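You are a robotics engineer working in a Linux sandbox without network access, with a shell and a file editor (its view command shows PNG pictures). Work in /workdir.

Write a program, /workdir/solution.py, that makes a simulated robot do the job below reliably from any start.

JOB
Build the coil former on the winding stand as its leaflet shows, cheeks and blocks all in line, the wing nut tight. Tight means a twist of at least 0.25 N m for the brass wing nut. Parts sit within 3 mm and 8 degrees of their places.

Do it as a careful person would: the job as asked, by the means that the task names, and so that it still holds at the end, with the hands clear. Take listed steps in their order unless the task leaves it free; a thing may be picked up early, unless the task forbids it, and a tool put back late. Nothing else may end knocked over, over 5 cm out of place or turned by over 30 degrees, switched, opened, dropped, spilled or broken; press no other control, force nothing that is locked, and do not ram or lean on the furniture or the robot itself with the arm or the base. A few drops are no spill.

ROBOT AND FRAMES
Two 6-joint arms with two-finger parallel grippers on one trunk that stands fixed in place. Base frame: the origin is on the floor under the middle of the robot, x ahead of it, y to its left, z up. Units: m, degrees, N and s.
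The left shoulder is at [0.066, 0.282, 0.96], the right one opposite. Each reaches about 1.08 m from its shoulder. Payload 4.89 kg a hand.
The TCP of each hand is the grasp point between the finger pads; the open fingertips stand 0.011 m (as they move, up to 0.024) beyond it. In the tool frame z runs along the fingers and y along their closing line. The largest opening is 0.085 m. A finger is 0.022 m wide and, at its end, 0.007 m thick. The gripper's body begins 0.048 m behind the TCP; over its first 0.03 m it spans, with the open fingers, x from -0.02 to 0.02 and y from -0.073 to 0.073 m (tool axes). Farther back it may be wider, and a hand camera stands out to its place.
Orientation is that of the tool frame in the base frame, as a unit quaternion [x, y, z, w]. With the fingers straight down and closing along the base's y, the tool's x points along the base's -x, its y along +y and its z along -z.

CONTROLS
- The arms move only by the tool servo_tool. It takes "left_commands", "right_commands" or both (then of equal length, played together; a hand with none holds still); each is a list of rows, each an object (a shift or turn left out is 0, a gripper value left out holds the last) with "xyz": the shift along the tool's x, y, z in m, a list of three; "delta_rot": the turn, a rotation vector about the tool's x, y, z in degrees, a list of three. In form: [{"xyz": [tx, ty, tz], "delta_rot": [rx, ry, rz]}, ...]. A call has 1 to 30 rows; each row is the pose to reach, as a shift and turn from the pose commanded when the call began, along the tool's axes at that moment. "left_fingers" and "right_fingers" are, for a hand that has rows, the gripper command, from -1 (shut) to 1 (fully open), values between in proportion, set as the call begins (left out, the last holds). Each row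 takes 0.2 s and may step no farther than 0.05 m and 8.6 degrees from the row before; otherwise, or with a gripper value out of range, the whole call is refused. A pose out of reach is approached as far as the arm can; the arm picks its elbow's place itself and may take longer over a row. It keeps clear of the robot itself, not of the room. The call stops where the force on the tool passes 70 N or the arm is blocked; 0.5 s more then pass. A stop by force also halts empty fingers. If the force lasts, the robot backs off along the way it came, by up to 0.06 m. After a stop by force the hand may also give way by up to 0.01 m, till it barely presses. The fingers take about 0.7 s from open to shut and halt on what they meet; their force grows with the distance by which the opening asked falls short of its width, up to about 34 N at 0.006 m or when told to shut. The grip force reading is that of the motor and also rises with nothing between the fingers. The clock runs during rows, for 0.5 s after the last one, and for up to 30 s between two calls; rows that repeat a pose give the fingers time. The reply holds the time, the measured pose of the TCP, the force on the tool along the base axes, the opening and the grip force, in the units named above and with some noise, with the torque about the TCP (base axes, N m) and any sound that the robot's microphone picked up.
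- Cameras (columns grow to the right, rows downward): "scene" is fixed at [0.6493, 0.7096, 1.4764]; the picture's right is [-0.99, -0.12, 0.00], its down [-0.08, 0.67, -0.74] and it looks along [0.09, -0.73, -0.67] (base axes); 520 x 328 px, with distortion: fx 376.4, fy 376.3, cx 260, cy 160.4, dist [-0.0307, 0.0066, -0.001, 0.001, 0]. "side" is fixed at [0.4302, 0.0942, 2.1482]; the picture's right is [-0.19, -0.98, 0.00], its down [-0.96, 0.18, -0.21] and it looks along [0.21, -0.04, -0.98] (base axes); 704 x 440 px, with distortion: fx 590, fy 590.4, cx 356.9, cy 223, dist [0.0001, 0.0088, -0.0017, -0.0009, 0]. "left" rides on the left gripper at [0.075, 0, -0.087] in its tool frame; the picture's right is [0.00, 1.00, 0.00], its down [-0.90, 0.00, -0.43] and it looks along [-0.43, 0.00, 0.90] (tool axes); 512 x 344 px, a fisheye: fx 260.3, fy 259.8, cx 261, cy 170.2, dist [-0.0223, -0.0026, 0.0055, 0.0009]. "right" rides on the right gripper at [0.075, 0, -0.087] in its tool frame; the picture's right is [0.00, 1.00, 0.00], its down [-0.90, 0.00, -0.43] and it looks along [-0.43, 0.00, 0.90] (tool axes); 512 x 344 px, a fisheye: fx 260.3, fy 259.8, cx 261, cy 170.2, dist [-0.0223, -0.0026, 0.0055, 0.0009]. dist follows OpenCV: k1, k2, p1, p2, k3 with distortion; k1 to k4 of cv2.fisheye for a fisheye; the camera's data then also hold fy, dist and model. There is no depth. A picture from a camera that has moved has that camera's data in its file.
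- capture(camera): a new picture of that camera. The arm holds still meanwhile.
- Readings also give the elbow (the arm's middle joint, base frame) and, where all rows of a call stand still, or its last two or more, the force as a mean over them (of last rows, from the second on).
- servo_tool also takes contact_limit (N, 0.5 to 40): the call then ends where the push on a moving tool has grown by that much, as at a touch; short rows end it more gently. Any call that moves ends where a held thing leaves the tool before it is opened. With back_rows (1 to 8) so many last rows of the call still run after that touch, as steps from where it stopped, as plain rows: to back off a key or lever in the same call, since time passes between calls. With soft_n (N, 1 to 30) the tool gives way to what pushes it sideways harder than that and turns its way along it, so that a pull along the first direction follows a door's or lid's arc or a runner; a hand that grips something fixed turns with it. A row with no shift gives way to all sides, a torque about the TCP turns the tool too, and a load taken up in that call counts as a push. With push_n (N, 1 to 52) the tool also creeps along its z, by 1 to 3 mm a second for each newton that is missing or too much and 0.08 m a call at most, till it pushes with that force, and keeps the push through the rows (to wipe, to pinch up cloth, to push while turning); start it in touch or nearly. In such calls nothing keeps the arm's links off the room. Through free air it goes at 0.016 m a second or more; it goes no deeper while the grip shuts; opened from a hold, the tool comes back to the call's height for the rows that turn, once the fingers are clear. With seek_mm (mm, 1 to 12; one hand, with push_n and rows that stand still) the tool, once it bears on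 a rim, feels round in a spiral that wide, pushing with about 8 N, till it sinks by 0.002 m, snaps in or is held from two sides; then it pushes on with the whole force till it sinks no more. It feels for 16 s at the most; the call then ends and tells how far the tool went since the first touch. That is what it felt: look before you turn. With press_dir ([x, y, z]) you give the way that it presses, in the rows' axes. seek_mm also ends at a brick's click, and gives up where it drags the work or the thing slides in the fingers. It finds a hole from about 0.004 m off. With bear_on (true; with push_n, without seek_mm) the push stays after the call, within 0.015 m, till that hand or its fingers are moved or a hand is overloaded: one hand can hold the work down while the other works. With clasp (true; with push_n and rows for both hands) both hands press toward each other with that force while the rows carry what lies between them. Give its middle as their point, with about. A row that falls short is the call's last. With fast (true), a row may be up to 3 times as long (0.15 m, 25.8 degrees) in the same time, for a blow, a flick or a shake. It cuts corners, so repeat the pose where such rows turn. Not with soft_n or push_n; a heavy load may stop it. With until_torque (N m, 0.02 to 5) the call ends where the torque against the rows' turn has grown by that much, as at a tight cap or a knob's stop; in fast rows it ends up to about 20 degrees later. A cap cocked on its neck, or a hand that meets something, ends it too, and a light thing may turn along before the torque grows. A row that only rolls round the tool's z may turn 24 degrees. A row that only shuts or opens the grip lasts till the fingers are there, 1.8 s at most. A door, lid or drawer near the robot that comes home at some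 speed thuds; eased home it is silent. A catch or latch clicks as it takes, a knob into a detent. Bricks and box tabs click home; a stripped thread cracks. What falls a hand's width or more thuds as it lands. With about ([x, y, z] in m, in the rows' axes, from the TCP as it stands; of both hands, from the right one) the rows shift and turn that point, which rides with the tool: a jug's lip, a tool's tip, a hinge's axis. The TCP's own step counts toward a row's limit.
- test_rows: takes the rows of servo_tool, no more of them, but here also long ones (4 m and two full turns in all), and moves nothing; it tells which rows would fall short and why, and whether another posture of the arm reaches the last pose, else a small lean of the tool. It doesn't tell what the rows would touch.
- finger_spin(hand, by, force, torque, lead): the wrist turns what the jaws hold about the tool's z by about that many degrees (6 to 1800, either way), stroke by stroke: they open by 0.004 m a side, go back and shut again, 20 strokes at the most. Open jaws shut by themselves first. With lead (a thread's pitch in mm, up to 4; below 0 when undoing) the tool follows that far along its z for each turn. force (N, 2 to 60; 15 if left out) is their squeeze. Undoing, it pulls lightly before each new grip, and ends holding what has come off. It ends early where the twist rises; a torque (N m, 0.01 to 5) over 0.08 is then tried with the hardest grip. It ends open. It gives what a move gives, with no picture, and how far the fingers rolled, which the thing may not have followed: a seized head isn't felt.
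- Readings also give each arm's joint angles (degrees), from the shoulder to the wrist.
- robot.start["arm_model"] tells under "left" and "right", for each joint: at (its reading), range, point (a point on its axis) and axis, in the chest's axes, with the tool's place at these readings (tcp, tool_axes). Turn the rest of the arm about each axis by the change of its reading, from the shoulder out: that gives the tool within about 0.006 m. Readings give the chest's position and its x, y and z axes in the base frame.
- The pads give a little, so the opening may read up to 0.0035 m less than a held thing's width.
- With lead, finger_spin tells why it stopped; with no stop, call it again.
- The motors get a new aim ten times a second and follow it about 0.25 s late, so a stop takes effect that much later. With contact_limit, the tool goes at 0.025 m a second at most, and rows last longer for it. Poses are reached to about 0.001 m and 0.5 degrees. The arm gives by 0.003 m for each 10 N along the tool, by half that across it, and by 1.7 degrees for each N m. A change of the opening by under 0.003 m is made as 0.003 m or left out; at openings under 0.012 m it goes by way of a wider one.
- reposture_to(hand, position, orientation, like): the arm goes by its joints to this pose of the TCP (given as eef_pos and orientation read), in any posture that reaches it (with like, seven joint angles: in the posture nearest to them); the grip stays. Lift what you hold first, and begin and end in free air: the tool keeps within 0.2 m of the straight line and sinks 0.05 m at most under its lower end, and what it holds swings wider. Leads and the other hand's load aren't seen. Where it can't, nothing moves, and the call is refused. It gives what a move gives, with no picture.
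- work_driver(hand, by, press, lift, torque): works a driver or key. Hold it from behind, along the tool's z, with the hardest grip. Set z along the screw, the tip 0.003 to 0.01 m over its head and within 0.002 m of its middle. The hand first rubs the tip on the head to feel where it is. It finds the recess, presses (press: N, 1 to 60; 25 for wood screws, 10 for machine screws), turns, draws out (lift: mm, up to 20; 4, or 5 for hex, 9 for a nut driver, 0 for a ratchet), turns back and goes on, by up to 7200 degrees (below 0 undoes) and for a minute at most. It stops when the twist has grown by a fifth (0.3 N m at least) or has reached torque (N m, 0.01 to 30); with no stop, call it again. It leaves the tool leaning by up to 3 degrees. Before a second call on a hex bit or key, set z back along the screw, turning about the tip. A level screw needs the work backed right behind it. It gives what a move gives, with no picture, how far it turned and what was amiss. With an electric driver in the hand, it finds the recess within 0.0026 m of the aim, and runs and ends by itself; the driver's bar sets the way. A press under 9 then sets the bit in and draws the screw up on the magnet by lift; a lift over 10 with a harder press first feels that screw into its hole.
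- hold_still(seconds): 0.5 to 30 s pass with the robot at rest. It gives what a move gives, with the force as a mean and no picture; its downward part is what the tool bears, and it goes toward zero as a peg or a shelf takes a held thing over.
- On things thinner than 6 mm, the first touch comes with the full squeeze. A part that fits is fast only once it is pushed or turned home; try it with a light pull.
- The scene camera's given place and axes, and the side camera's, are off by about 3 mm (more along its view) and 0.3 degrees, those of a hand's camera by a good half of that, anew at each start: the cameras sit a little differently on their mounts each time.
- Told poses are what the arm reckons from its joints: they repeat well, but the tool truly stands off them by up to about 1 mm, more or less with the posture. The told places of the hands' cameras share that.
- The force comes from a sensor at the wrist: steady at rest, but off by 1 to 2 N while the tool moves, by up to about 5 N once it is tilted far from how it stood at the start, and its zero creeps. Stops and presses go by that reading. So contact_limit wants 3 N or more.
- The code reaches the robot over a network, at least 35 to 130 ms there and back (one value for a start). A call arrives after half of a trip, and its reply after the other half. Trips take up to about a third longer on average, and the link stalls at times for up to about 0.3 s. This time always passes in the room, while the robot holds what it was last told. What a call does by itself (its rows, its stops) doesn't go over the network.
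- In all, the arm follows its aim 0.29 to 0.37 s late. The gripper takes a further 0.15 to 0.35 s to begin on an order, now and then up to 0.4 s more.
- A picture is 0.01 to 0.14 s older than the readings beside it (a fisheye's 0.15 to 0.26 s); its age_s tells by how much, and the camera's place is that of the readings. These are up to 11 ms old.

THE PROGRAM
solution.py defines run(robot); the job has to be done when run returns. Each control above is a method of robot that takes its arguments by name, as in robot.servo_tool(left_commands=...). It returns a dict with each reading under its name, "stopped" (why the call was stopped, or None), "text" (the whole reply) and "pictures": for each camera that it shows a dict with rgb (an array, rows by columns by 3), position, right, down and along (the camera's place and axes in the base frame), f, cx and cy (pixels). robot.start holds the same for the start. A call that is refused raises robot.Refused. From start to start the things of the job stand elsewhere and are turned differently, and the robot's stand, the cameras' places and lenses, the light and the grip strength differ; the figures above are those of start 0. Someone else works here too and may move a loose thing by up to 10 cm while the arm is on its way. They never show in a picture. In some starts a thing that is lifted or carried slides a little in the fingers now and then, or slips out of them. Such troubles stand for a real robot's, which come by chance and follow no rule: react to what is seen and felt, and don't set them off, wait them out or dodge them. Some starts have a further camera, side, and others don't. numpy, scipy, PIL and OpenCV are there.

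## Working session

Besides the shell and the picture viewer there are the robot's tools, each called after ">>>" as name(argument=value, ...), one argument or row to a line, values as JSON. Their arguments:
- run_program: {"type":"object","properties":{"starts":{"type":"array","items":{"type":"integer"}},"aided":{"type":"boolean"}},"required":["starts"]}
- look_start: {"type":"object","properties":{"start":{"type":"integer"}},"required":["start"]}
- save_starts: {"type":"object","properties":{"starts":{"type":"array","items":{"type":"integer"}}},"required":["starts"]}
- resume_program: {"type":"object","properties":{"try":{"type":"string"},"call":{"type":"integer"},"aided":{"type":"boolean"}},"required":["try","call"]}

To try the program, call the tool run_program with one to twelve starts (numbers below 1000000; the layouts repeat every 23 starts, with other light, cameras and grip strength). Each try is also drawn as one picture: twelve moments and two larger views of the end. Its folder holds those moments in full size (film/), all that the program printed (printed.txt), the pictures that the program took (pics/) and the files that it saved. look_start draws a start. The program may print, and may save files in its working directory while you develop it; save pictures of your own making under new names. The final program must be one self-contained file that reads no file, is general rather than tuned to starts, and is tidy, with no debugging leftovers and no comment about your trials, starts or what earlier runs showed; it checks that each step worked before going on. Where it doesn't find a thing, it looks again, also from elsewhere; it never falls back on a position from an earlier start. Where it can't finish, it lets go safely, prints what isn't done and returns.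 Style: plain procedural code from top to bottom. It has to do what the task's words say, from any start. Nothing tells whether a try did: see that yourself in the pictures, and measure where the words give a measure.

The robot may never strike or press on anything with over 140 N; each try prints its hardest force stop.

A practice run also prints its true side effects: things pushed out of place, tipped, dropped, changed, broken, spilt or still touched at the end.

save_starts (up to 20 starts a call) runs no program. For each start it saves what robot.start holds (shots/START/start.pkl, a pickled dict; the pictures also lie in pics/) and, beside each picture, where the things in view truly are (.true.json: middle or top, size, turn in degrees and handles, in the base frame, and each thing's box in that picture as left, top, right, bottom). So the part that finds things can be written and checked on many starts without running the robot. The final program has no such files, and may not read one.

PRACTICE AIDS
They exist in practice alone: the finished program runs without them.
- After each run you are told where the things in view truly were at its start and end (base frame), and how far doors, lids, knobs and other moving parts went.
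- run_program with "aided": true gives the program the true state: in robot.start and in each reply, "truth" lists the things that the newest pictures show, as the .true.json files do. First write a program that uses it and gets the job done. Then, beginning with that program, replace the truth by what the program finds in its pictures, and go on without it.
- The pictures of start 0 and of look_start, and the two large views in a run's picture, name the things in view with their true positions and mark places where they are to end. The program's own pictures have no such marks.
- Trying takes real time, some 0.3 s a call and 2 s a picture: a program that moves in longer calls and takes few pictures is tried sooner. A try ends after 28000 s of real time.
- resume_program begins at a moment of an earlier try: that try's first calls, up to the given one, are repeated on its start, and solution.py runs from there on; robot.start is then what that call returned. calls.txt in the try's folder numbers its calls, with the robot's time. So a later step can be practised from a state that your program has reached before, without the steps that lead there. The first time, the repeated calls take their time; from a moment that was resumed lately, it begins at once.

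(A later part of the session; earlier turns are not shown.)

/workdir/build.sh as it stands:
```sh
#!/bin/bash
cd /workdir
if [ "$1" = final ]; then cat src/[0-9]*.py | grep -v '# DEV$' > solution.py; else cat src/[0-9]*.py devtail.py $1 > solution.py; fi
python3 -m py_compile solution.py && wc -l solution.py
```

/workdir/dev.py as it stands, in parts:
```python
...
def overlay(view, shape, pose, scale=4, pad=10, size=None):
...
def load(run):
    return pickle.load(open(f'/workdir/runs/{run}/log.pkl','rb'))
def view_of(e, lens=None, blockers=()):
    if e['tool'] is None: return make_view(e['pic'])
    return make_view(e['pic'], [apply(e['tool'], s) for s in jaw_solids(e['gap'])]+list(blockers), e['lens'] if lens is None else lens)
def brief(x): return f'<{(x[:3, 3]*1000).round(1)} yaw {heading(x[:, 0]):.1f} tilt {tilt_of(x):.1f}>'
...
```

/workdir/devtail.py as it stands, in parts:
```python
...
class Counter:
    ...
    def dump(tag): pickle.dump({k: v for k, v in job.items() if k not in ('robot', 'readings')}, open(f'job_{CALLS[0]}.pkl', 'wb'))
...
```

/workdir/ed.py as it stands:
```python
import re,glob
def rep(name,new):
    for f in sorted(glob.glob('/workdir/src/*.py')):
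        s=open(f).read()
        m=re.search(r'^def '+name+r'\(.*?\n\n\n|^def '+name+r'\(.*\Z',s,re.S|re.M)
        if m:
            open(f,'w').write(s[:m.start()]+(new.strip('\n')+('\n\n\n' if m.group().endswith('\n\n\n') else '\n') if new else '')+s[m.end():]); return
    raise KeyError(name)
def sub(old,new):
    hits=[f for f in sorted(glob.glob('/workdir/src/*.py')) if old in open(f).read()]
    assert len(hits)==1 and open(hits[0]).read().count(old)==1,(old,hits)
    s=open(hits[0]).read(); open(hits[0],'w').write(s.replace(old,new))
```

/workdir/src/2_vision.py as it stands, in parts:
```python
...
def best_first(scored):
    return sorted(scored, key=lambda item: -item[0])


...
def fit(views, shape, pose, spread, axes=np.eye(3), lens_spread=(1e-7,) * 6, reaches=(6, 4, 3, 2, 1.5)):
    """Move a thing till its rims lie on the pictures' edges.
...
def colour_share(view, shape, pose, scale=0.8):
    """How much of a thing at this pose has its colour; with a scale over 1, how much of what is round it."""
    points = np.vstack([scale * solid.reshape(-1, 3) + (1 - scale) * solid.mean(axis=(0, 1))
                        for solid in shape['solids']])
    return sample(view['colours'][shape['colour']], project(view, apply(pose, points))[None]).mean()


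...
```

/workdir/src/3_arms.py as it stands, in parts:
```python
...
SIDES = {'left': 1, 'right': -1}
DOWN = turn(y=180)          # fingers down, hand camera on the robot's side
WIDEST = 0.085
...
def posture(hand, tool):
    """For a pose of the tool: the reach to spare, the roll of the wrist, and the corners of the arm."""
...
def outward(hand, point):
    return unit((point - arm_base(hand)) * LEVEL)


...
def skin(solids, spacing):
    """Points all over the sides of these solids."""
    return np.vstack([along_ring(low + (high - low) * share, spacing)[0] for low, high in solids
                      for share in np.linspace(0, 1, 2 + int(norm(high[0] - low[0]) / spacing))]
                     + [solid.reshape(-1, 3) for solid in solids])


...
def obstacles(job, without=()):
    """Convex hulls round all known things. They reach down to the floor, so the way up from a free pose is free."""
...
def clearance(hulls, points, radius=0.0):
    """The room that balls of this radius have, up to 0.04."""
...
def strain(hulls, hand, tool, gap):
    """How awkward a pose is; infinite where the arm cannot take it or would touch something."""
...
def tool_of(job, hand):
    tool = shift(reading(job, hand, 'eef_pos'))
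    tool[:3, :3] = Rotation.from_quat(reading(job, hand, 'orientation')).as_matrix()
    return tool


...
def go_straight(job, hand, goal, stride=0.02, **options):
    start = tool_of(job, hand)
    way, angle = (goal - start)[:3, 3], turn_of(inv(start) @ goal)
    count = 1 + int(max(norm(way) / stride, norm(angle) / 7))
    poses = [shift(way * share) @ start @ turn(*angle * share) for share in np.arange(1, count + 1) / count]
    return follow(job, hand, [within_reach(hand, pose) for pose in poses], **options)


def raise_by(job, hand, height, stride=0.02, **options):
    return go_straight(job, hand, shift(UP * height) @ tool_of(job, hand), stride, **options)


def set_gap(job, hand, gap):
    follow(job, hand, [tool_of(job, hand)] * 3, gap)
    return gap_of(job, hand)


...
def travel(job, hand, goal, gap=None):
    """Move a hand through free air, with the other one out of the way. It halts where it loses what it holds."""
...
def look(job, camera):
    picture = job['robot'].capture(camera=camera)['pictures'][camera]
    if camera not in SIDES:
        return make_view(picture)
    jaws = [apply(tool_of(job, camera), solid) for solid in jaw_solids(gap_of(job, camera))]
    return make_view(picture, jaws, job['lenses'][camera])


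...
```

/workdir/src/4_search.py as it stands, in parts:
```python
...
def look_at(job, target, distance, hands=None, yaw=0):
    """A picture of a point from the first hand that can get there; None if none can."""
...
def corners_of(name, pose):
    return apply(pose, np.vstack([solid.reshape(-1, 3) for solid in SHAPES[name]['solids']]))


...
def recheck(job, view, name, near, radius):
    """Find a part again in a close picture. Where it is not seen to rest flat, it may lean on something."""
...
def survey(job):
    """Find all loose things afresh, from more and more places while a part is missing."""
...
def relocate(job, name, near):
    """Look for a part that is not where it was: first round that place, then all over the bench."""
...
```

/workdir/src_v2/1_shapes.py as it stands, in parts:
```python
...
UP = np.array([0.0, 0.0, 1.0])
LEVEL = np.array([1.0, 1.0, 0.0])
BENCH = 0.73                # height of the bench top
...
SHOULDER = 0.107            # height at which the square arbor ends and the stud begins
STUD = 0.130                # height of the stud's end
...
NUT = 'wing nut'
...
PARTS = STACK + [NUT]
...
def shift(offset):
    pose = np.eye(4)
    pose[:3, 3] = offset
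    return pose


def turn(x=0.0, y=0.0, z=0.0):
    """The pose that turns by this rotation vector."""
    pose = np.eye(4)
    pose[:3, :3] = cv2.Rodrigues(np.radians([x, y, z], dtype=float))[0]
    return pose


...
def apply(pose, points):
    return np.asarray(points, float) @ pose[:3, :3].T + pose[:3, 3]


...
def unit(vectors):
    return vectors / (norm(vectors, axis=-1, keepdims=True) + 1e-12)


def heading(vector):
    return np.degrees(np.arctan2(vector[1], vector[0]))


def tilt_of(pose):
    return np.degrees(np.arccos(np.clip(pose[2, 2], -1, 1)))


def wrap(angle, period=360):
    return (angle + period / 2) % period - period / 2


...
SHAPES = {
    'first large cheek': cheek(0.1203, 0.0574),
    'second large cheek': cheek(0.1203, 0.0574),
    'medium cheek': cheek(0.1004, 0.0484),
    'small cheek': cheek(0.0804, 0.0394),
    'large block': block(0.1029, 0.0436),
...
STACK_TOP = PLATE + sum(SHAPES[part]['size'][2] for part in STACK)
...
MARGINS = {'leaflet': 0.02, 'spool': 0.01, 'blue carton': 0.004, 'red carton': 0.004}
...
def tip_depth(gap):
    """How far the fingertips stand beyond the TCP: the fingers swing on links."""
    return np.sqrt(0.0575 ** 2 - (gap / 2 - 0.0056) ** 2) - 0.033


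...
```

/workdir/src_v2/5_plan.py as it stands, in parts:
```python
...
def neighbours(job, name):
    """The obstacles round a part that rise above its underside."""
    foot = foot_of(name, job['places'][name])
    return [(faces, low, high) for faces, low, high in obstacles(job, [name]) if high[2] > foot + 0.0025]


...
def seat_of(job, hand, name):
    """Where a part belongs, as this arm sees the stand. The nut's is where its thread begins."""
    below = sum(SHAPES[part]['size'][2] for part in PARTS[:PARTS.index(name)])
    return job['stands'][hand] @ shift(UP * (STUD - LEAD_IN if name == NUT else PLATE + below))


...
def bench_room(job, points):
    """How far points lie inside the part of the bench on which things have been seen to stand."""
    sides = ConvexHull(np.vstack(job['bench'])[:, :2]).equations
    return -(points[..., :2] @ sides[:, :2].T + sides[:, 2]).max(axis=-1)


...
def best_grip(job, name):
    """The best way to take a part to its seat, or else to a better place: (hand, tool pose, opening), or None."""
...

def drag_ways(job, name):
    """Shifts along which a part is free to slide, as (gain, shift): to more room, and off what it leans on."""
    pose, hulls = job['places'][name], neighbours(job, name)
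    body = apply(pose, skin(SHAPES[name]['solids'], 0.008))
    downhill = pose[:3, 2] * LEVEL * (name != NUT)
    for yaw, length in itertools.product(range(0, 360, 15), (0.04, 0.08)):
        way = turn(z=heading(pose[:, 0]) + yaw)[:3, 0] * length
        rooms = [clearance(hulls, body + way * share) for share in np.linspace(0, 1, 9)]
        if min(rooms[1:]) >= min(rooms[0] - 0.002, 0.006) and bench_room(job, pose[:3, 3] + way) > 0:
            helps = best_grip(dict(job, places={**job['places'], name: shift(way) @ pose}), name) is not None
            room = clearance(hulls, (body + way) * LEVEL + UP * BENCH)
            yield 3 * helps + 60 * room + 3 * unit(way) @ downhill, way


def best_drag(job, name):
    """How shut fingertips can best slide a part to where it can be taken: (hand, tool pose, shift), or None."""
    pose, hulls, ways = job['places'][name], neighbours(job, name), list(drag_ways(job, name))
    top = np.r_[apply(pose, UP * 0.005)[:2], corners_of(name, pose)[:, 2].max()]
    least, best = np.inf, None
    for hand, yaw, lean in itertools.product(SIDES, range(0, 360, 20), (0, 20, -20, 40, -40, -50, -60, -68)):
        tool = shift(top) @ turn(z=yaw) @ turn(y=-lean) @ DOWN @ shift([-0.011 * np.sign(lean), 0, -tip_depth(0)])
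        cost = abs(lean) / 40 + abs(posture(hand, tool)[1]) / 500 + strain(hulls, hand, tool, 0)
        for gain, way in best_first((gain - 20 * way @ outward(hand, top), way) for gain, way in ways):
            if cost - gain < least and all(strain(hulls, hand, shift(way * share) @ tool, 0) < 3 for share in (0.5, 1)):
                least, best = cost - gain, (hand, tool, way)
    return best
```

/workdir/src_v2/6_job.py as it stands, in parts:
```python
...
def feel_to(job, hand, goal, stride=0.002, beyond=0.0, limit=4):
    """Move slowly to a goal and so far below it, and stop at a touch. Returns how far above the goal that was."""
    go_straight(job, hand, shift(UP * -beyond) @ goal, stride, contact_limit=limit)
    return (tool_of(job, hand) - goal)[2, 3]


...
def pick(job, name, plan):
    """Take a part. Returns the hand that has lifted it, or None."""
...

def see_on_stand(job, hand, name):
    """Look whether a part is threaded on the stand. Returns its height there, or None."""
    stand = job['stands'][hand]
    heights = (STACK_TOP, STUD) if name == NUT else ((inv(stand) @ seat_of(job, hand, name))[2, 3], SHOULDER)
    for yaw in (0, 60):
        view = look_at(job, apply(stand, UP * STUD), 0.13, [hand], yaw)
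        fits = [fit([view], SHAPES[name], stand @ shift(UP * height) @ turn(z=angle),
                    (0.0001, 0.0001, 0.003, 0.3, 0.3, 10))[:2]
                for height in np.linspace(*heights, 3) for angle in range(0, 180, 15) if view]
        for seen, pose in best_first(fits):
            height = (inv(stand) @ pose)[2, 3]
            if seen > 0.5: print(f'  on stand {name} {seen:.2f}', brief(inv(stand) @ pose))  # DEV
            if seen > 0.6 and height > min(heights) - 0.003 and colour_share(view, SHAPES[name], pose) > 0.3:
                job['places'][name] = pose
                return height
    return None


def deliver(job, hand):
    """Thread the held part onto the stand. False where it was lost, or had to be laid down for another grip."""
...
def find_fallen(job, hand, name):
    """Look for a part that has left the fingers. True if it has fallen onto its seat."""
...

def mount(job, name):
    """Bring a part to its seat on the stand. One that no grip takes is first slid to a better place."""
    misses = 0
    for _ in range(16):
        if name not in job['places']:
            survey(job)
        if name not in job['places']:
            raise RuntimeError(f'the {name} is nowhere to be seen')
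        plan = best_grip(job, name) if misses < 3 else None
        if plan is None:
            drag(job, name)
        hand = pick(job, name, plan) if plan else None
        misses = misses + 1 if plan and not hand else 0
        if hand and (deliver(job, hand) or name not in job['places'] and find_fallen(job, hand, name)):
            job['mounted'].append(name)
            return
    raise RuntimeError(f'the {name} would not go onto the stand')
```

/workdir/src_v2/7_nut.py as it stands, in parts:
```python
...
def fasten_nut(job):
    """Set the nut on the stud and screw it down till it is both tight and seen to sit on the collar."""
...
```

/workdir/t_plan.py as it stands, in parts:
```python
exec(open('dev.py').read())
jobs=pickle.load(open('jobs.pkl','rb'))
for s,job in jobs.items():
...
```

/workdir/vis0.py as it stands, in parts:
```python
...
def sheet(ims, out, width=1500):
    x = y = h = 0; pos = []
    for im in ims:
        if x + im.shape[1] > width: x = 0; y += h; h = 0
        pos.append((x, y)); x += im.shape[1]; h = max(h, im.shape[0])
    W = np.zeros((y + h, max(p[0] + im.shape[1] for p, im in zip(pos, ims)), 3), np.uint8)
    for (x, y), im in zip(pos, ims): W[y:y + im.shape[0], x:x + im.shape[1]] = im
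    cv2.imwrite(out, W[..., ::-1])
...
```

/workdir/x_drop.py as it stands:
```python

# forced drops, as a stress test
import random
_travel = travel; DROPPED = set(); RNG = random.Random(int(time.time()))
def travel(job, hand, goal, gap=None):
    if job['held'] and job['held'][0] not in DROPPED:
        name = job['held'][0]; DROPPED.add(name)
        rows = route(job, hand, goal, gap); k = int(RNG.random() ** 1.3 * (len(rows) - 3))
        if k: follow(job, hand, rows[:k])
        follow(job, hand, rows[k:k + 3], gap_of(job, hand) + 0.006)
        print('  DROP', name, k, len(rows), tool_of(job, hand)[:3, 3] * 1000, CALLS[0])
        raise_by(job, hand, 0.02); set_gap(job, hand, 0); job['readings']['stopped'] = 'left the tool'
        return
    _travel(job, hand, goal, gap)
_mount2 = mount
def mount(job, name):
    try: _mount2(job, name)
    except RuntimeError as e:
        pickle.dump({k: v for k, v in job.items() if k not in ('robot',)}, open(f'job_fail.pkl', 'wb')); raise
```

View /workdir/v/a.png

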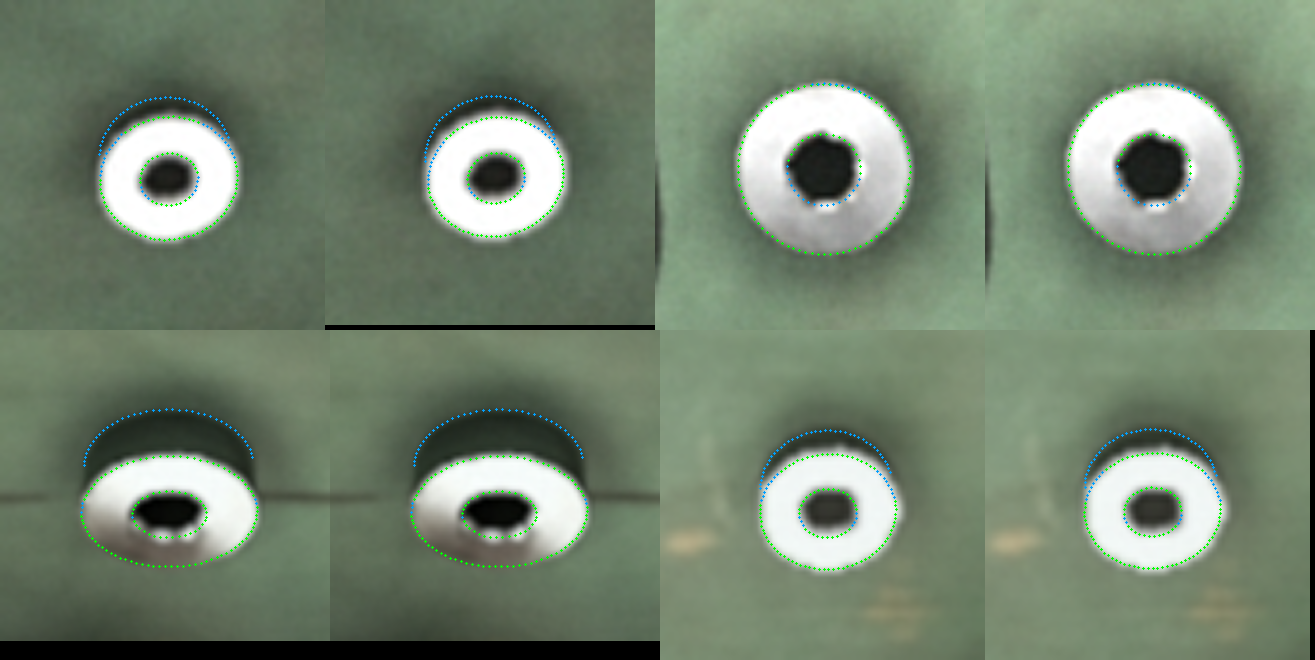

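```bash
cd /workdir && cat > e1.py <<'E'
from ed import *
rep('drag_ways','''
def on_edge(name, pose):
    return name != NUT and tilt_of(pose) > 60


def drag_ways(job, name):
    """Shifts along which a part is free to slide, as (gain, shift): to more room, and off what it leans on."""
    pose, hulls = job['places'][name], neighbours(job, name)
    body = apply(pose, skin(SHAPES[name]['solids'], 0.008))
    downhill = pose[:3, 2] * LEVEL * (name != NUT)
    yaws, lengths = ((90, 270), (0.04,)) if on_edge(name, pose) else (range(0, 360, 15), (0.04, 0.08))
    for yaw, length in itertools.product(yaws, lengths):
        way = turn(z=heading(pose[:, 0]) + yaw)[:3, 0] * length
        rooms = [clearance(hulls, body + way * share) for share in np.linspace(0, 1, 9)]
        if min(rooms[1:]) >= min(rooms[0] - 0.002, 0.006) and bench_room(job, pose[:3, 3] + way) > 0:
            helps = best_grip(dict(job, places={**job['places'], name: shift(way) @ pose}), name) is not None
            room = clearance(hulls, (body + way) * LEVEL + UP * BENCH)
            yield 3 * helps + 60 * room + 3 * unit(way) @ downhill, way
''')
rep('best_drag','''
def best_drag(job, name):
    """How shut fingertips can best move a part to where it can be taken: (hand, tool pose, shift), or None.

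    They start on top of the part, or beside its upper edge where it has to be pushed over.
    """
    pose, hulls, ways = job['places'][name], neighbours(job, name), list(drag_ways(job, name))
    offsets = np.array([0] if name in ('collar', NUT) else [0, 0.3, -0.3]) * SHAPES[name]['size'][0]
    leans = (0, 20, -20, 40, -40, -50, -60, -68)
    least, best = np.inf, None
    for offset, hand, yaw, lean in itertools.product(offsets, SIDES, range(0, 360, 20), leans):
        top = np.r_[apply(pose, [offset, 0, 0.005])[:2], corners_of(name, pose)[:, 2].max()]
        tool = shift(top) @ turn(z=yaw) @ turn(y=-lean) @ DOWN @ shift([-0.011 * np.sign(lean), 0, -tip_depth(0)])
        cost = abs(lean) / 40 + abs(posture(hand, tool)[1]) / 500 + 4 * bool(offset) + strain(hulls, hand, tool, 0)
        for gain, way in best_first((gain - 20 * way @ outward(hand, top), way) for gain, way in ways):
            start = shift(-0.6 * way - UP * 0.006) @ tool if on_edge(name, pose) else tool
            if cost - gain < least and all(strain(hulls, hand, shift(way * share) @ start, 0) < 3
                                           for share in (0.1, 0.5, 1)):
                least, best = cost - gain, (hand, start, way)
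    return best
''')
E
python3 e1.py; cat > t.py <<'E'
exec(open('dev.py').read())
for s,n in ((2,'medium block'),(9,'medium block'),(7,'small cheek')):
    job=pickle.load(open(f'runs/016_start{s}/job_fail.pkl','rb'))
    t=time.time(); d=best_drag(job,n); print(s,brief(job['places'][n]),d and (d[0],brief(d[1]),d[2]),time.time()-t, len(list(drag_ways(job,n))))
print({k:brief(p) for k,p in job['places'].items()}, bench_room(job,job['places'][n][:3,3]))
E
python3 t.py
```

```text
2 <[ 910.5 -401.7  747.3] yaw 2.1 tilt 89.9> ('right', '<[ 911.6 -430.7  782.9] yaw 180.0 tilt 180.0>', array([-0.  ,  0.04,  0.  ])) 0.5213873386383057 1
9 <[895.8   7.9 747.3] yaw 148.7 tilt 89.9> None 0.4663376808166504 0
7 <[936.6  66.2 730. ] yaw 81.6 tilt 0.0> ('left', '<[938.1 101.3 759. ] yaw -80.0 tilt 130.0>', array([0.01, 0.08, 0.  ])) 1.7024650573730469 7
{'stand': '<[850.8  59.5 730.7] yaw 90.0 tilt 0.0>', 'leaflet': '<[1016.7  161.7  729.9] yaw -101.7 tilt 0.1>', 'board': '<[783.8 273.9 729.9] yaw 18.8 tilt 0.1>', 'blue carton': '<[ 731.3 -421.   730. ] yaw 8.2 tilt 0.0>', 'collar': '<[ 971.2 -114.8  730. ] yaw 58.1 tilt 0.0>', 'wing nut': '<[ 756.2 -119.5  741.5] yaw -17.6 tilt 90.0>', 'red carton': '<[ 880.5 -451.5  730. ] yaw 77.5 tilt 0.0>', 'first large cheek': '<[850.4  59.2 778.4] yaw 90.5 tilt 0.2>', 'large block': '<[850.9  59.6 785.2] yaw 90.2 tilt 0.4>', 'second large cheek': '<[850.2  59.5 797.3] yaw -89.6 tilt 0.2>', 'medium block': '<[850.7  59.8 802.7] yaw 90.3 tilt 0.1>', 'medium cheek': '<[850.4  59.3 814.9] yaw 90.6 tilt 0.3>', 'small block': '<[850.6  59.9 820.6] yaw -90.0 tilt 0.1>', 'small cheek': '<[936.6  66.2 730. ] yaw 81.6 tilt 0.0>'} 0.03459194026696133
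```

```bash
cd /workdir && cat > e1.py <<'E'
from ed import *
sub('''        if min(rooms[1:]) >= min(rooms[0] - 0.002, 0.006) and bench_room(job, pose[:3, 3] + way) > 0:
''','''        free = on_edge(name, pose) or min(rooms[1:]) >= min(rooms[0] - 0.002, 0.006)
        if free and bench_room(job, pose[:3, 3] + way) > min(0, bench_room(job, pose[:3, 3])):
''')
rep('drag','''
def drag(job, name, plan):
    """Slide a part that no grip can take by pressing the shut fingertips on it, or push it over if it is on edge."""
    hand, tool, way = plan
    before = job['places'][name]
    travel(job, hand, shift(UP * 0.04) @ tool, WIDEST)
    if recheck(job, look(job, hand), name, before, 0.03) and norm((job['places'][name] - before)[:2, 3]) < 0.01:
        tool = shift((job['places'][name] - before)[:3, 3]) @ tool
        go_straight(job, hand, shift(UP * 0.02) @ tool)
        set_gap(job, hand, 0)
        if on_edge(name, before):
            ready, manner = feel_to(job, hand, tool) < 0.002, {'contact_limit': 4}
        else:
            sink = np.ptp(corners_of(name, before)[:, 2]) / 2 + 0.003
            ready = feel_to(job, hand, tool, 0.0012, sink) < 0.004 and job['readings']['stopped']
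            manner = {'push_n': 6, 'press_dir': (-tool[2, :3]).tolist(), 'contact_limit': 20}
        if ready:
            go_straight(job, hand, shift(way) @ tool_of(job, hand), 0.004, **manner)
            job['places'][name] = shift(way) @ job['places'][name]
        raise_by(job, hand, 0.04, 0.01)
''')
rep('mount','''
def mount(job, name):
    """Bring a part to its seat on the stand. One that no grip takes is first slid to a better place."""
    misses = 0
    for _ in range(16):
        if name not in job['places']:
            survey(job)
        if name not in job['places']:
            raise RuntimeError(f'the {name} is nowhere to be seen')
        plan = best_grip(job, name) if misses < 3 else None
        if plan is None:
            plan, misses = best_drag(job, name), 0
            if plan:
                drag(job, name, plan)
            relocate(job, name, job['places'][name])
            if not plan and name in job['places'] and not (best_grip(job, name) or best_drag(job, name)):
                raise RuntimeError(f'no hand can get at the {name}')
            continue
        hand = pick(job, name, plan)
        misses = 0 if hand else misses + 1
        if hand and (deliver(job, hand) or name not in job['places'] and find_fallen(job, hand, name)):
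            job['mounted'].append(name)
            return
    raise RuntimeError(f'the {name} would not go onto the stand')
''')
E
python3 e1.py; cat > t_cover.py <<'E'
exec(open('dev.py').read())
jobs=pickle.load(open('jobs.pkl','rb')); rng=np.random.default_rng(int(sys.argv[1]))
cnt={}
for s,job in jobs.items():
    job['bench']=[corners_of(n,p) for n,p in job['places'].items() if n not in MARGINS]
    for n in PARTS:
        st=job['places']['stand'][:3,3]; p0=job['places'][n][:3,3]
        for k in range(1):
            for _ in range(200):
                p=(p0+(st-p0)*rng.random()+rng.normal(0,.04,3))*LEVEL+UP*BENCH
                rest=np.eye(4) if 'cheek' in n else SHAPES[n]['rests'][int(rng.random()**2*len(SHAPES[n]['rests']))]
                pose=shift(p)@turn(z=rng.random()*360)@rest
                if clearance(obstacles(job,[n]),apply(pose,skin(SHAPES[n]['solids'],.008)))>0: break
            j=dict(job,places={**job['places'],n:pose})
            r='grip' if best_grip(j,n) else 'drag' if best_drag(j,n) else 'none'
            cnt[r]=cnt.get(r,0)+1
            if r=='none': print(s,n,brief(inv(shift(st))@pose),len(list(drag_ways(j,n))),flush=True); pickle.dump((j,n),open(f'/tmp/none_{s}_{n[:8].replace(" ","")}.pkl','wb'))
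        job['places'][n]=seat_of(job,'left',n); job['mounted'].append(n)
print(cnt)
E
python3 t_cover.py 1 & python3 t_cover.py 2; wait
```

```text
2 first large cheek <[ 30.  236.1  -0.1] yaw -15.7 tilt 0.0> 12
4 first large cheek <[104.6 225.8   0. ] yaw 154.9 tilt 0.0> 13
4 collar <[65.9  8.9 13.8] yaw 137.5 tilt 90.0> 2
3 first large cheek <[-154.6  -25.6   -0.1] yaw -97.8 tilt 0.0> 36
5 first large cheek <[-64.4 223.3  -0. ] yaw -95.4 tilt 0.0> 4
10 first large cheek <[-11.6  10.8  -0. ] yaw -171.1 tilt 0.0> 0
8 small cheek <[84.  57.1 -0. ] yaw 158.4 tilt 0.0> 2
10 second large cheek <[-33.9   5.3  -0. ] yaw 96.8 tilt 0.0> 48
10 medium cheek <[-128.   327.4   -0. ] yaw 173.3 tilt 0.0> 0
11 first large cheek <[ 11.2 157.2  -0. ] yaw -84.4 tilt 0.0> 8
13 first large cheek <[-13.3 223.4  -0. ] yaw 115.8 tilt 0.0> 23
14 first large cheek <[-29.7 102.9  -0. ] yaw -145.5 tilt 0.0> 48
15 first large cheek <[ 62.  268.7  -0. ] yaw 127.3 tilt 0.0> 3
14 collar <[66.3 13.5 -0. ] yaw 144.7 tilt 0.0> 13
15 small cheek <[87.5 48.1 -0. ] yaw 145.7 tilt 0.0> 0
{'grip': 143, 'drag': 56, 'none': 8}
21 first large cheek <[  7.4 127.5  -0. ] yaw -117.6 tilt 0.0> 43
21 small cheek <[82.3  4.7 -0. ] yaw -147.8 tilt 0.0> 2
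{'grip': 147, 'drag': 51, 'none': 9}
```

```bash
cd /workdir && cat > t_onstand.py <<'E'
exec(open('dev.py').read())
ims=[]
for run in sys.argv[1:]:
    run=os.path.basename(run)
    if not os.path.exists(f'runs/{run}/log.pkl'): continue
    L=load(run)
    for i,e in enumerate(L):
        if 'see_on_stand' in e['who'] and 'fasten_nut' in e['who']:
            v=view_of(e); stand=e['stands'][e['camera']]
            fits = best_first([fit([v], SHAPES[NUT], stand @ shift(UP * height) @ turn(z=angle),(0.0001, 0.0001, 0.003, 0.3, 0.3, 10))[:2] for height in np.linspace(STACK_TOP,STUD, 3) for angle in range(0, 180, 15)])
            s,p=fits[0]; wrong=max([a for a,q in fits if abs(wrap(heading(q[:,0])-heading(p[:,0]),180))>20 or abs(q[2,3]-p[2,3])>.003])
            tr=[(t['centre'],t.get('yaw_deg',t.get('turn'))) for t in (e['truth'] or []) if 'nut' in t['name']]
            print(run,i,e['camera'],f'{s:.2f} wrong {wrong:.2f} colour {colour_share(v,SHAPES[NUT],p):.2f}',brief(inv(stand)@p),tr)
            ims.append(overlay(v,SHAPES[NUT],p,size=250,pad=20))
sheet(ims,'v/a.png')
E
python3 t_onstand.py runs/01[3456]*
```

```text
015_start15 43 left 0.73 wrong 0.42 colour 0.99 <[  0.2   0.  126.6] yaw 77.9 tilt 0.1> [([0.9, 0.01, 0.872], None)]
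015_start15 44 left 0.82 wrong 0.43 colour 0.95 <[ -0.    0.  117.8] yaw 151.8 tilt 0.1> [([0.9, 0.01, 0.863], None)]
015_start17 45 right 0.63 wrong 0.57 colour 0.99 <[  0.1  -0.  127.9] yaw 99.8 tilt 0.2> [([0.85, -0.09, 0.872], None)]
015_start17 46 right 0.79 wrong 0.56 colour 0.98 <[  0.   -0.  118.4] yaw 22.1 tilt 0.0> [([0.85, -0.09, 0.863], None)]
015_start20 41 left 0.69 wrong 0.41 colour 0.99 <[ -0.   0. 126.] yaw -1.7 tilt 0.0> [([0.64, 0.1, 0.872], None)]
015_start20 42 left 0.70 wrong 0.49 colour 0.98 <[  0.    0.2 117.4] yaw 162.5 tilt 0.1> [([0.64, 0.1, 0.863], None)]
015_start3 52 right 0.70 wrong 0.39 colour 0.98 <[ -0.    0.2 127. ] yaw 19.0 tilt 0.0> [([0.64, 0.1, 0.872], None)]
015_start3 53 right 0.77 wrong 0.49 colour 0.95 <[  0.    0.2 117.2] yaw 126.6 tilt 0.1> [([0.64, 0.1, 0.863], None)]
015_start4 41 right 0.33 wrong 0.30 colour 0.00 <[  0.    0.  117.2] yaw 90.1 tilt 0.0> [([1.023, -0.059, 0.741], None)]
015_start4 42 right 0.28 wrong 0.26 colour 0.00 <[  0.    0.  117.3] yaw 33.1 tilt 0.0> [([1.023, -0.059, 0.741], None)]
015_start6 41 left 0.77 wrong 0.51 colour 0.97 <[  0.   -0.  128.4] yaw 99.5 tilt 0.0> [([0.85, 0.01, 0.872], None)]
015_start6 42 left 0.80 wrong 0.53 colour 0.97 <[  0.    0.1 117.9] yaw 26.7 tilt 0.1> [([0.85, 0.01, 0.863], None)]
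016_start1 66 left 0.58 wrong 0.37 colour 0.99 <[  0.1   0.1 129.5] yaw 101.5 tilt 0.0> [([0.85, 0.01, 0.872], None)]
016_start1 67 left 0.68 wrong 0.45 colour 1.00 <[  0.1   0.1 128.2] yaw 101.2 tilt 0.0> [([0.85, 0.01, 0.872], None)]
016_start1 68 left 0.68 wrong 0.58 colour 0.99 <[  0.    0.1 118.6] yaw 172.1 tilt 0.1> [([0.85, 0.01, 0.863], None)]
```

View /workdir/v/a.png

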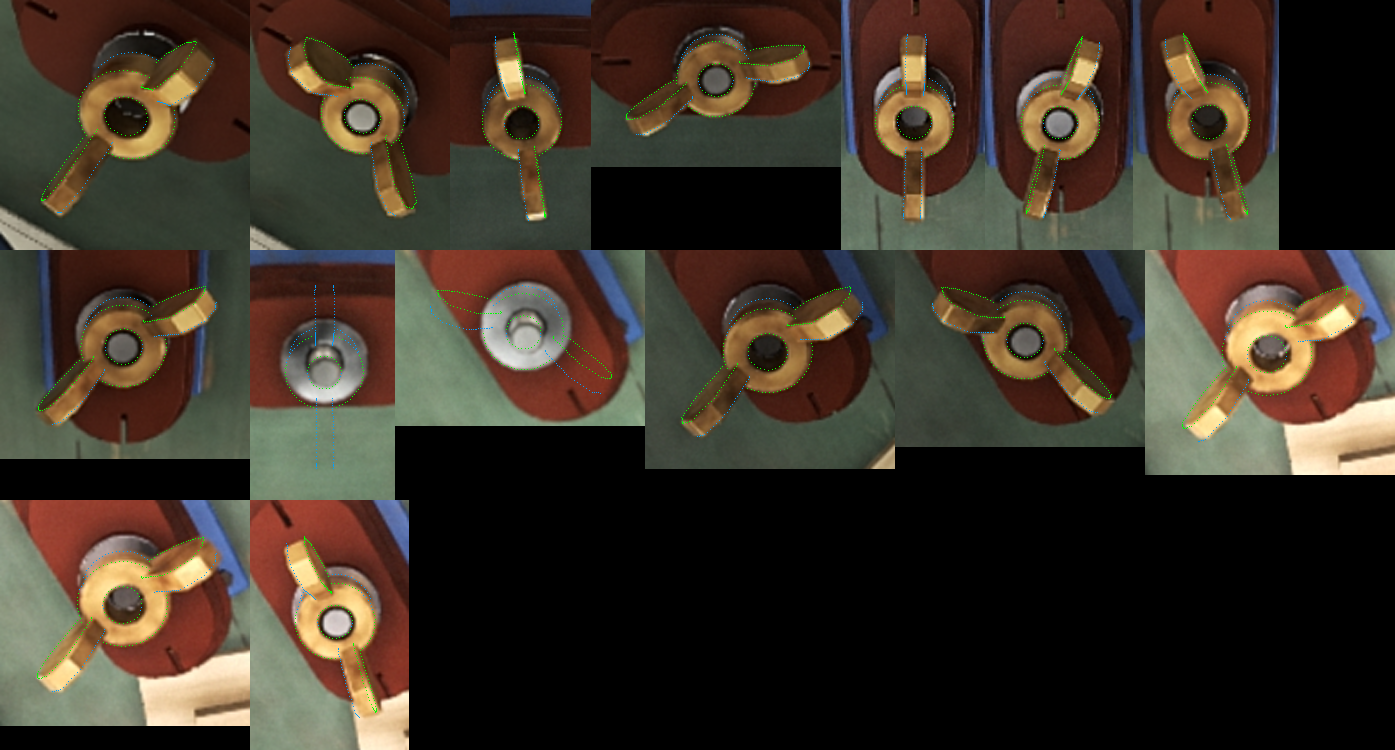

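```bash
cd /workdir && cat > e1.py <<'E'
from ed import *
rep('see_on_stand','''
def see_on_stand(job, hand, name):
    """Look from two sides whether a part is threaded on the stand. Returns its height there, or None."""
    stand, shape = job['stands'][hand], SHAPES[name]
    lowest, highest, enough = (inv(stand) @ seat_of(job, hand, name))[2, 3], SHOULDER, 0.6
    if name == NUT:
        lowest, highest, enough = STACK_TOP, STUD, 0.45
    views = list(filter(None, [look_at(job, apply(stand, UP * STUD), 0.13, [hand], yaw) for yaw in (45, -45)]))
    fits = [fit(views, shape, stand @ shift(UP * height) @ turn(z=angle), (0.0001, 0.0001, 0.003, 0.3, 0.3, 10))[:2]
            for height in np.linspace(lowest, highest, 3) for angle in range(0, 180, 15)]
    for seen, pose in best_first(fits):
        height = (inv(stand) @ pose)[2, 3]
        if seen > 0.45: print(f'  on stand {name} {seen:.2f}', brief(inv(stand) @ pose))  # DEV
        if seen > enough and height > lowest - 0.003 and colour_share(views[0], shape, pose) > 0.3:
            job['places'][name] = pose
            return height
    return None
''')
E
python3 e1.py; cat x_drop.py | head -3; grep -n 'drag\|DROP' runs/016_start{2,7,9}/printed.txt | head -40; ls runs/016_start2
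```

```text
# forced drops, as a stress test
import random
runs/016_start2/printed.txt:2:  DROP first large cheek 19 47 [779.4 120.3 920.1] 54
runs/016_start2/printed.txt:5:  DROP large block 20 47 [846.1 -55.7 920.7] 84
runs/016_start2/printed.txt:8:  DROP second large cheek 0 18 [908.4 276.7 897.7] 115
runs/016_start2/printed.txt:12:  * drag ['medium block'] 144
runs/016_start2/printed.txt:14:  DROP medium block 5 22 [ 861.8 -328.7  919.1] 152
runs/016_start2/printed.txt:18:  * drag ['medium block'] 166
runs/016_start2/printed.txt:20:  * drag ['medium block'] 175
runs/016_start2/printed.txt:22:  * drag ['medium block'] 184
runs/016_start2/printed.txt:24:  * drag ['medium block'] 193
runs/016_start2/printed.txt:26:  * drag ['medium block'] 202
runs/016_start2/printed.txt:28:  * drag ['medium block'] 211
runs/016_start2/printed.txt:30:  * drag ['medium block'] 220
runs/016_start2/printed.txt:32:  * drag ['medium block'] 229
runs/016_start2/printed.txt:34:  * drag ['medium block'] 238
runs/016_start2/printed.txt:36:  * drag ['medium block'] 247
runs/016_start2/printed.txt:38:  * drag ['medium block'] 256
runs/016_start2/printed.txt:40:  * drag ['medium block'] 265
runs/016_start2/printed.txt:42:  * drag ['medium block'] 274
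runs/016_start2/printed.txt:44:  * drag ['medium block'] 283
runs/016_start7/printed.txt:4:  DROP first large cheek 12 18 [850.2  80.8 919.9] 61
runs/016_start7/printed.txt:7:  DROP large block 1 20 [ 723.6 -312.6  920.4] 93
runs/016_start7/printed.txt:11:  DROP second large cheek 8 18 [798.  122.3 920. ] 121
runs/016_start7/printed.txt:14:  DROP medium block 30 47 [796.2  47.2 920.1] 162
runs/016_start7/printed.txt:18:  DROP medium cheek 9 17 [803.  138.9 919.5] 188
runs/016_start7/printed.txt:22:  DROP small block 2 43 [1001.5 -311.6  919.9] 227
runs/016_start7/printed.txt:26:  DROP small cheek 18 22 [850.1  59.8 920.2] 257
runs/016_start9/printed.txt:1:  DROP first large cheek 16 20 [850.5 -84.4 919.5] 48
runs/016_start9/printed.txt:6:  DROP large block 16 40 [ 917.5 -178.1  979.4] 106
runs/016_start9/printed.txt:10:  DROP second large cheek 11 20 [810.1 -26.7 920.4] 134
runs/016_start9/printed.txt:14:  DROP medium block 9 47 [894.7 -10.1 920.3] 161
runs/016_start9/printed.txt:18:  * drag ['medium block'] 176
runs/016_start9/printed.txt:20:  * drag ['medium block'] 186
runs/016_start9/printed.txt:22:  * drag ['medium block'] 196
runs/016_start9/printed.txt:24:  * drag ['medium block'] 207
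runs/016_start9/printed.txt:26:  * drag ['medium block'] 216
runs/016_start9/printed.txt:28:  * drag ['medium block'] 227
runs/016_start9/printed.txt:30:  * drag ['medium block'] 236
runs/016_start9/printed.txt:32:  * drag ['medium block'] 245
runs/016_start9/printed.txt:34:  * drag ['medium block'] 256
runs/016_start9/printed.txt:36:  * drag ['medium block'] 265
calls.txt
film
film.png
job_107.pkl
job_134.pkl
job_45.pkl
job_75.pkl
job_fail.pkl
log.pkl
pics
printed.txt
solution.py
trace.txt
```

```bash
cd /workdir && cat > mkres.py <<'E'
import sys,pickle,base64
job=pickle.load(open(sys.argv[1],'rb')); job.pop('readings',None)
open('x_res.py','w').write(f'''
import base64
def build(job):
    job.update(pickle.loads(base64.b64decode({base64.b64encode(pickle.dumps(job))!r})))
    todo = [n for n in PARTS if n not in job['mounted']]
    if todo and {int(sys.argv[3]) if len(sys.argv)>3 else 1}: relocate(job, todo[0], job['places'][todo[0]])
    for name in todo[:{int(sys.argv[2])}] or [NUT]:
        fasten_nut(job) if name == NUT else mount(job, name)
''')
E
python3 mkres.py runs/016_start2/job_fail.pkl 1 && ./build.sh x_res.py; sed -n 163,168p runs/016_start2/calls.txt | cut -c1-200
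```

```text
1434 solution.py
163 391.5 s servo_tool
164 393.1 s servo_tool
165 394.8 s servo_tool
166 394.9 s capture
167 398.1 s servo_tool
168 398.2 s capture
```

>>> resume_program(
  try="016_start2",
  call=166,
  aided=true,
)

```text
start 2: the program ran to its end; ended at 449 s after 25 calls; force stops 0; side effects: none; picture: runs/017_start2/film.png
truly, at the start (base frame, m): large former cheek middle [0.914, 0.276, 0.75], turned -15.0 degrees; large former block middle [0.847, -0.11, 0.736], turned 28.0 degrees; large former cheek middle [0.733, 0.205, 0.75], turned -13.0 degrees; medium former block middle [0.895, -0.393, 0.736], turned -166.0 degrees; medium former cheek middle [0.758, 0.312, 0.75], turned -11.0 degrees; small former block middle [0.883, -0.228, 0.736], turned -47.0 degrees; small former cheek middle [0.889, 0.169, 0.75], turned -9.0 degrees; steel clamp collar middle [0.733, -0.052, 0.735], turned -76.0 degrees; brass wing nut middle [0.8, -0.281, 0.742], turned -76.0 degrees; ribbed parts board middle [0.823, 0.24, 0.739], turned -103.0 degrees
truly, at the end (base frame, m): large former cheek middle [0.85, 0.01, 0.8], turned -90.0 degrees; large former block middle [0.85, 0.009, 0.791], turned 90.0 degrees; large former cheek middle [0.85, 0.01, 0.782], turned 90.0 degrees; medium former block middle [0.85, 0.01, 0.809], turned 90.0 degrees; medium former cheek middle [0.758, 0.312, 0.75], turned -11.0 degrees; small former block middle [0.883, -0.228, 0.736], turned -47.0 degrees; small former cheek middle [0.889, 0.169, 0.75], turned -9.0 degrees; steel clamp collar middle [0.733, -0.052, 0.735], turned -76.0 degrees; brass wing nut middle [0.8, -0.281, 0.742], turned -76.0 degrees
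truly, parts that move: brown spares mailer left inner wall turns from 90 (shut) to 0 (open) degrees: -0 at the start, -0 to -0 on the way, -0 at the end; brown spares mailer left wall top turns from 90 (shut) to 0 (open) degrees: -0 at the start, -0 to -0 on the way, -0 at the end; brown spares mailer left outer wall turns from 90 (shut) to 0 (open) degrees: -0 at the start, -0 to -0 on the way, -0 at the end; brown spares mailer left back ear turns from 90 (shut) to 0 (open) degrees: 0 at the start, 0 to 0 on the way, 0 at the end; brown spares mailer left lid wing turns from 90 (shut) to 0 (open) degrees: 0 at the start, 0 to 0 on the way, 0 at the end
  * relocate ['medium block'] 2
  * drag ['medium block'] 9
  * relocate ['medium block'] 11
The coil former is built and its wing nut is tight.
calls 25 looks 5 real 41 cpu 2
```

```bash
cd /workdir && ./build.sh
```

```text
1426 solution.py
```

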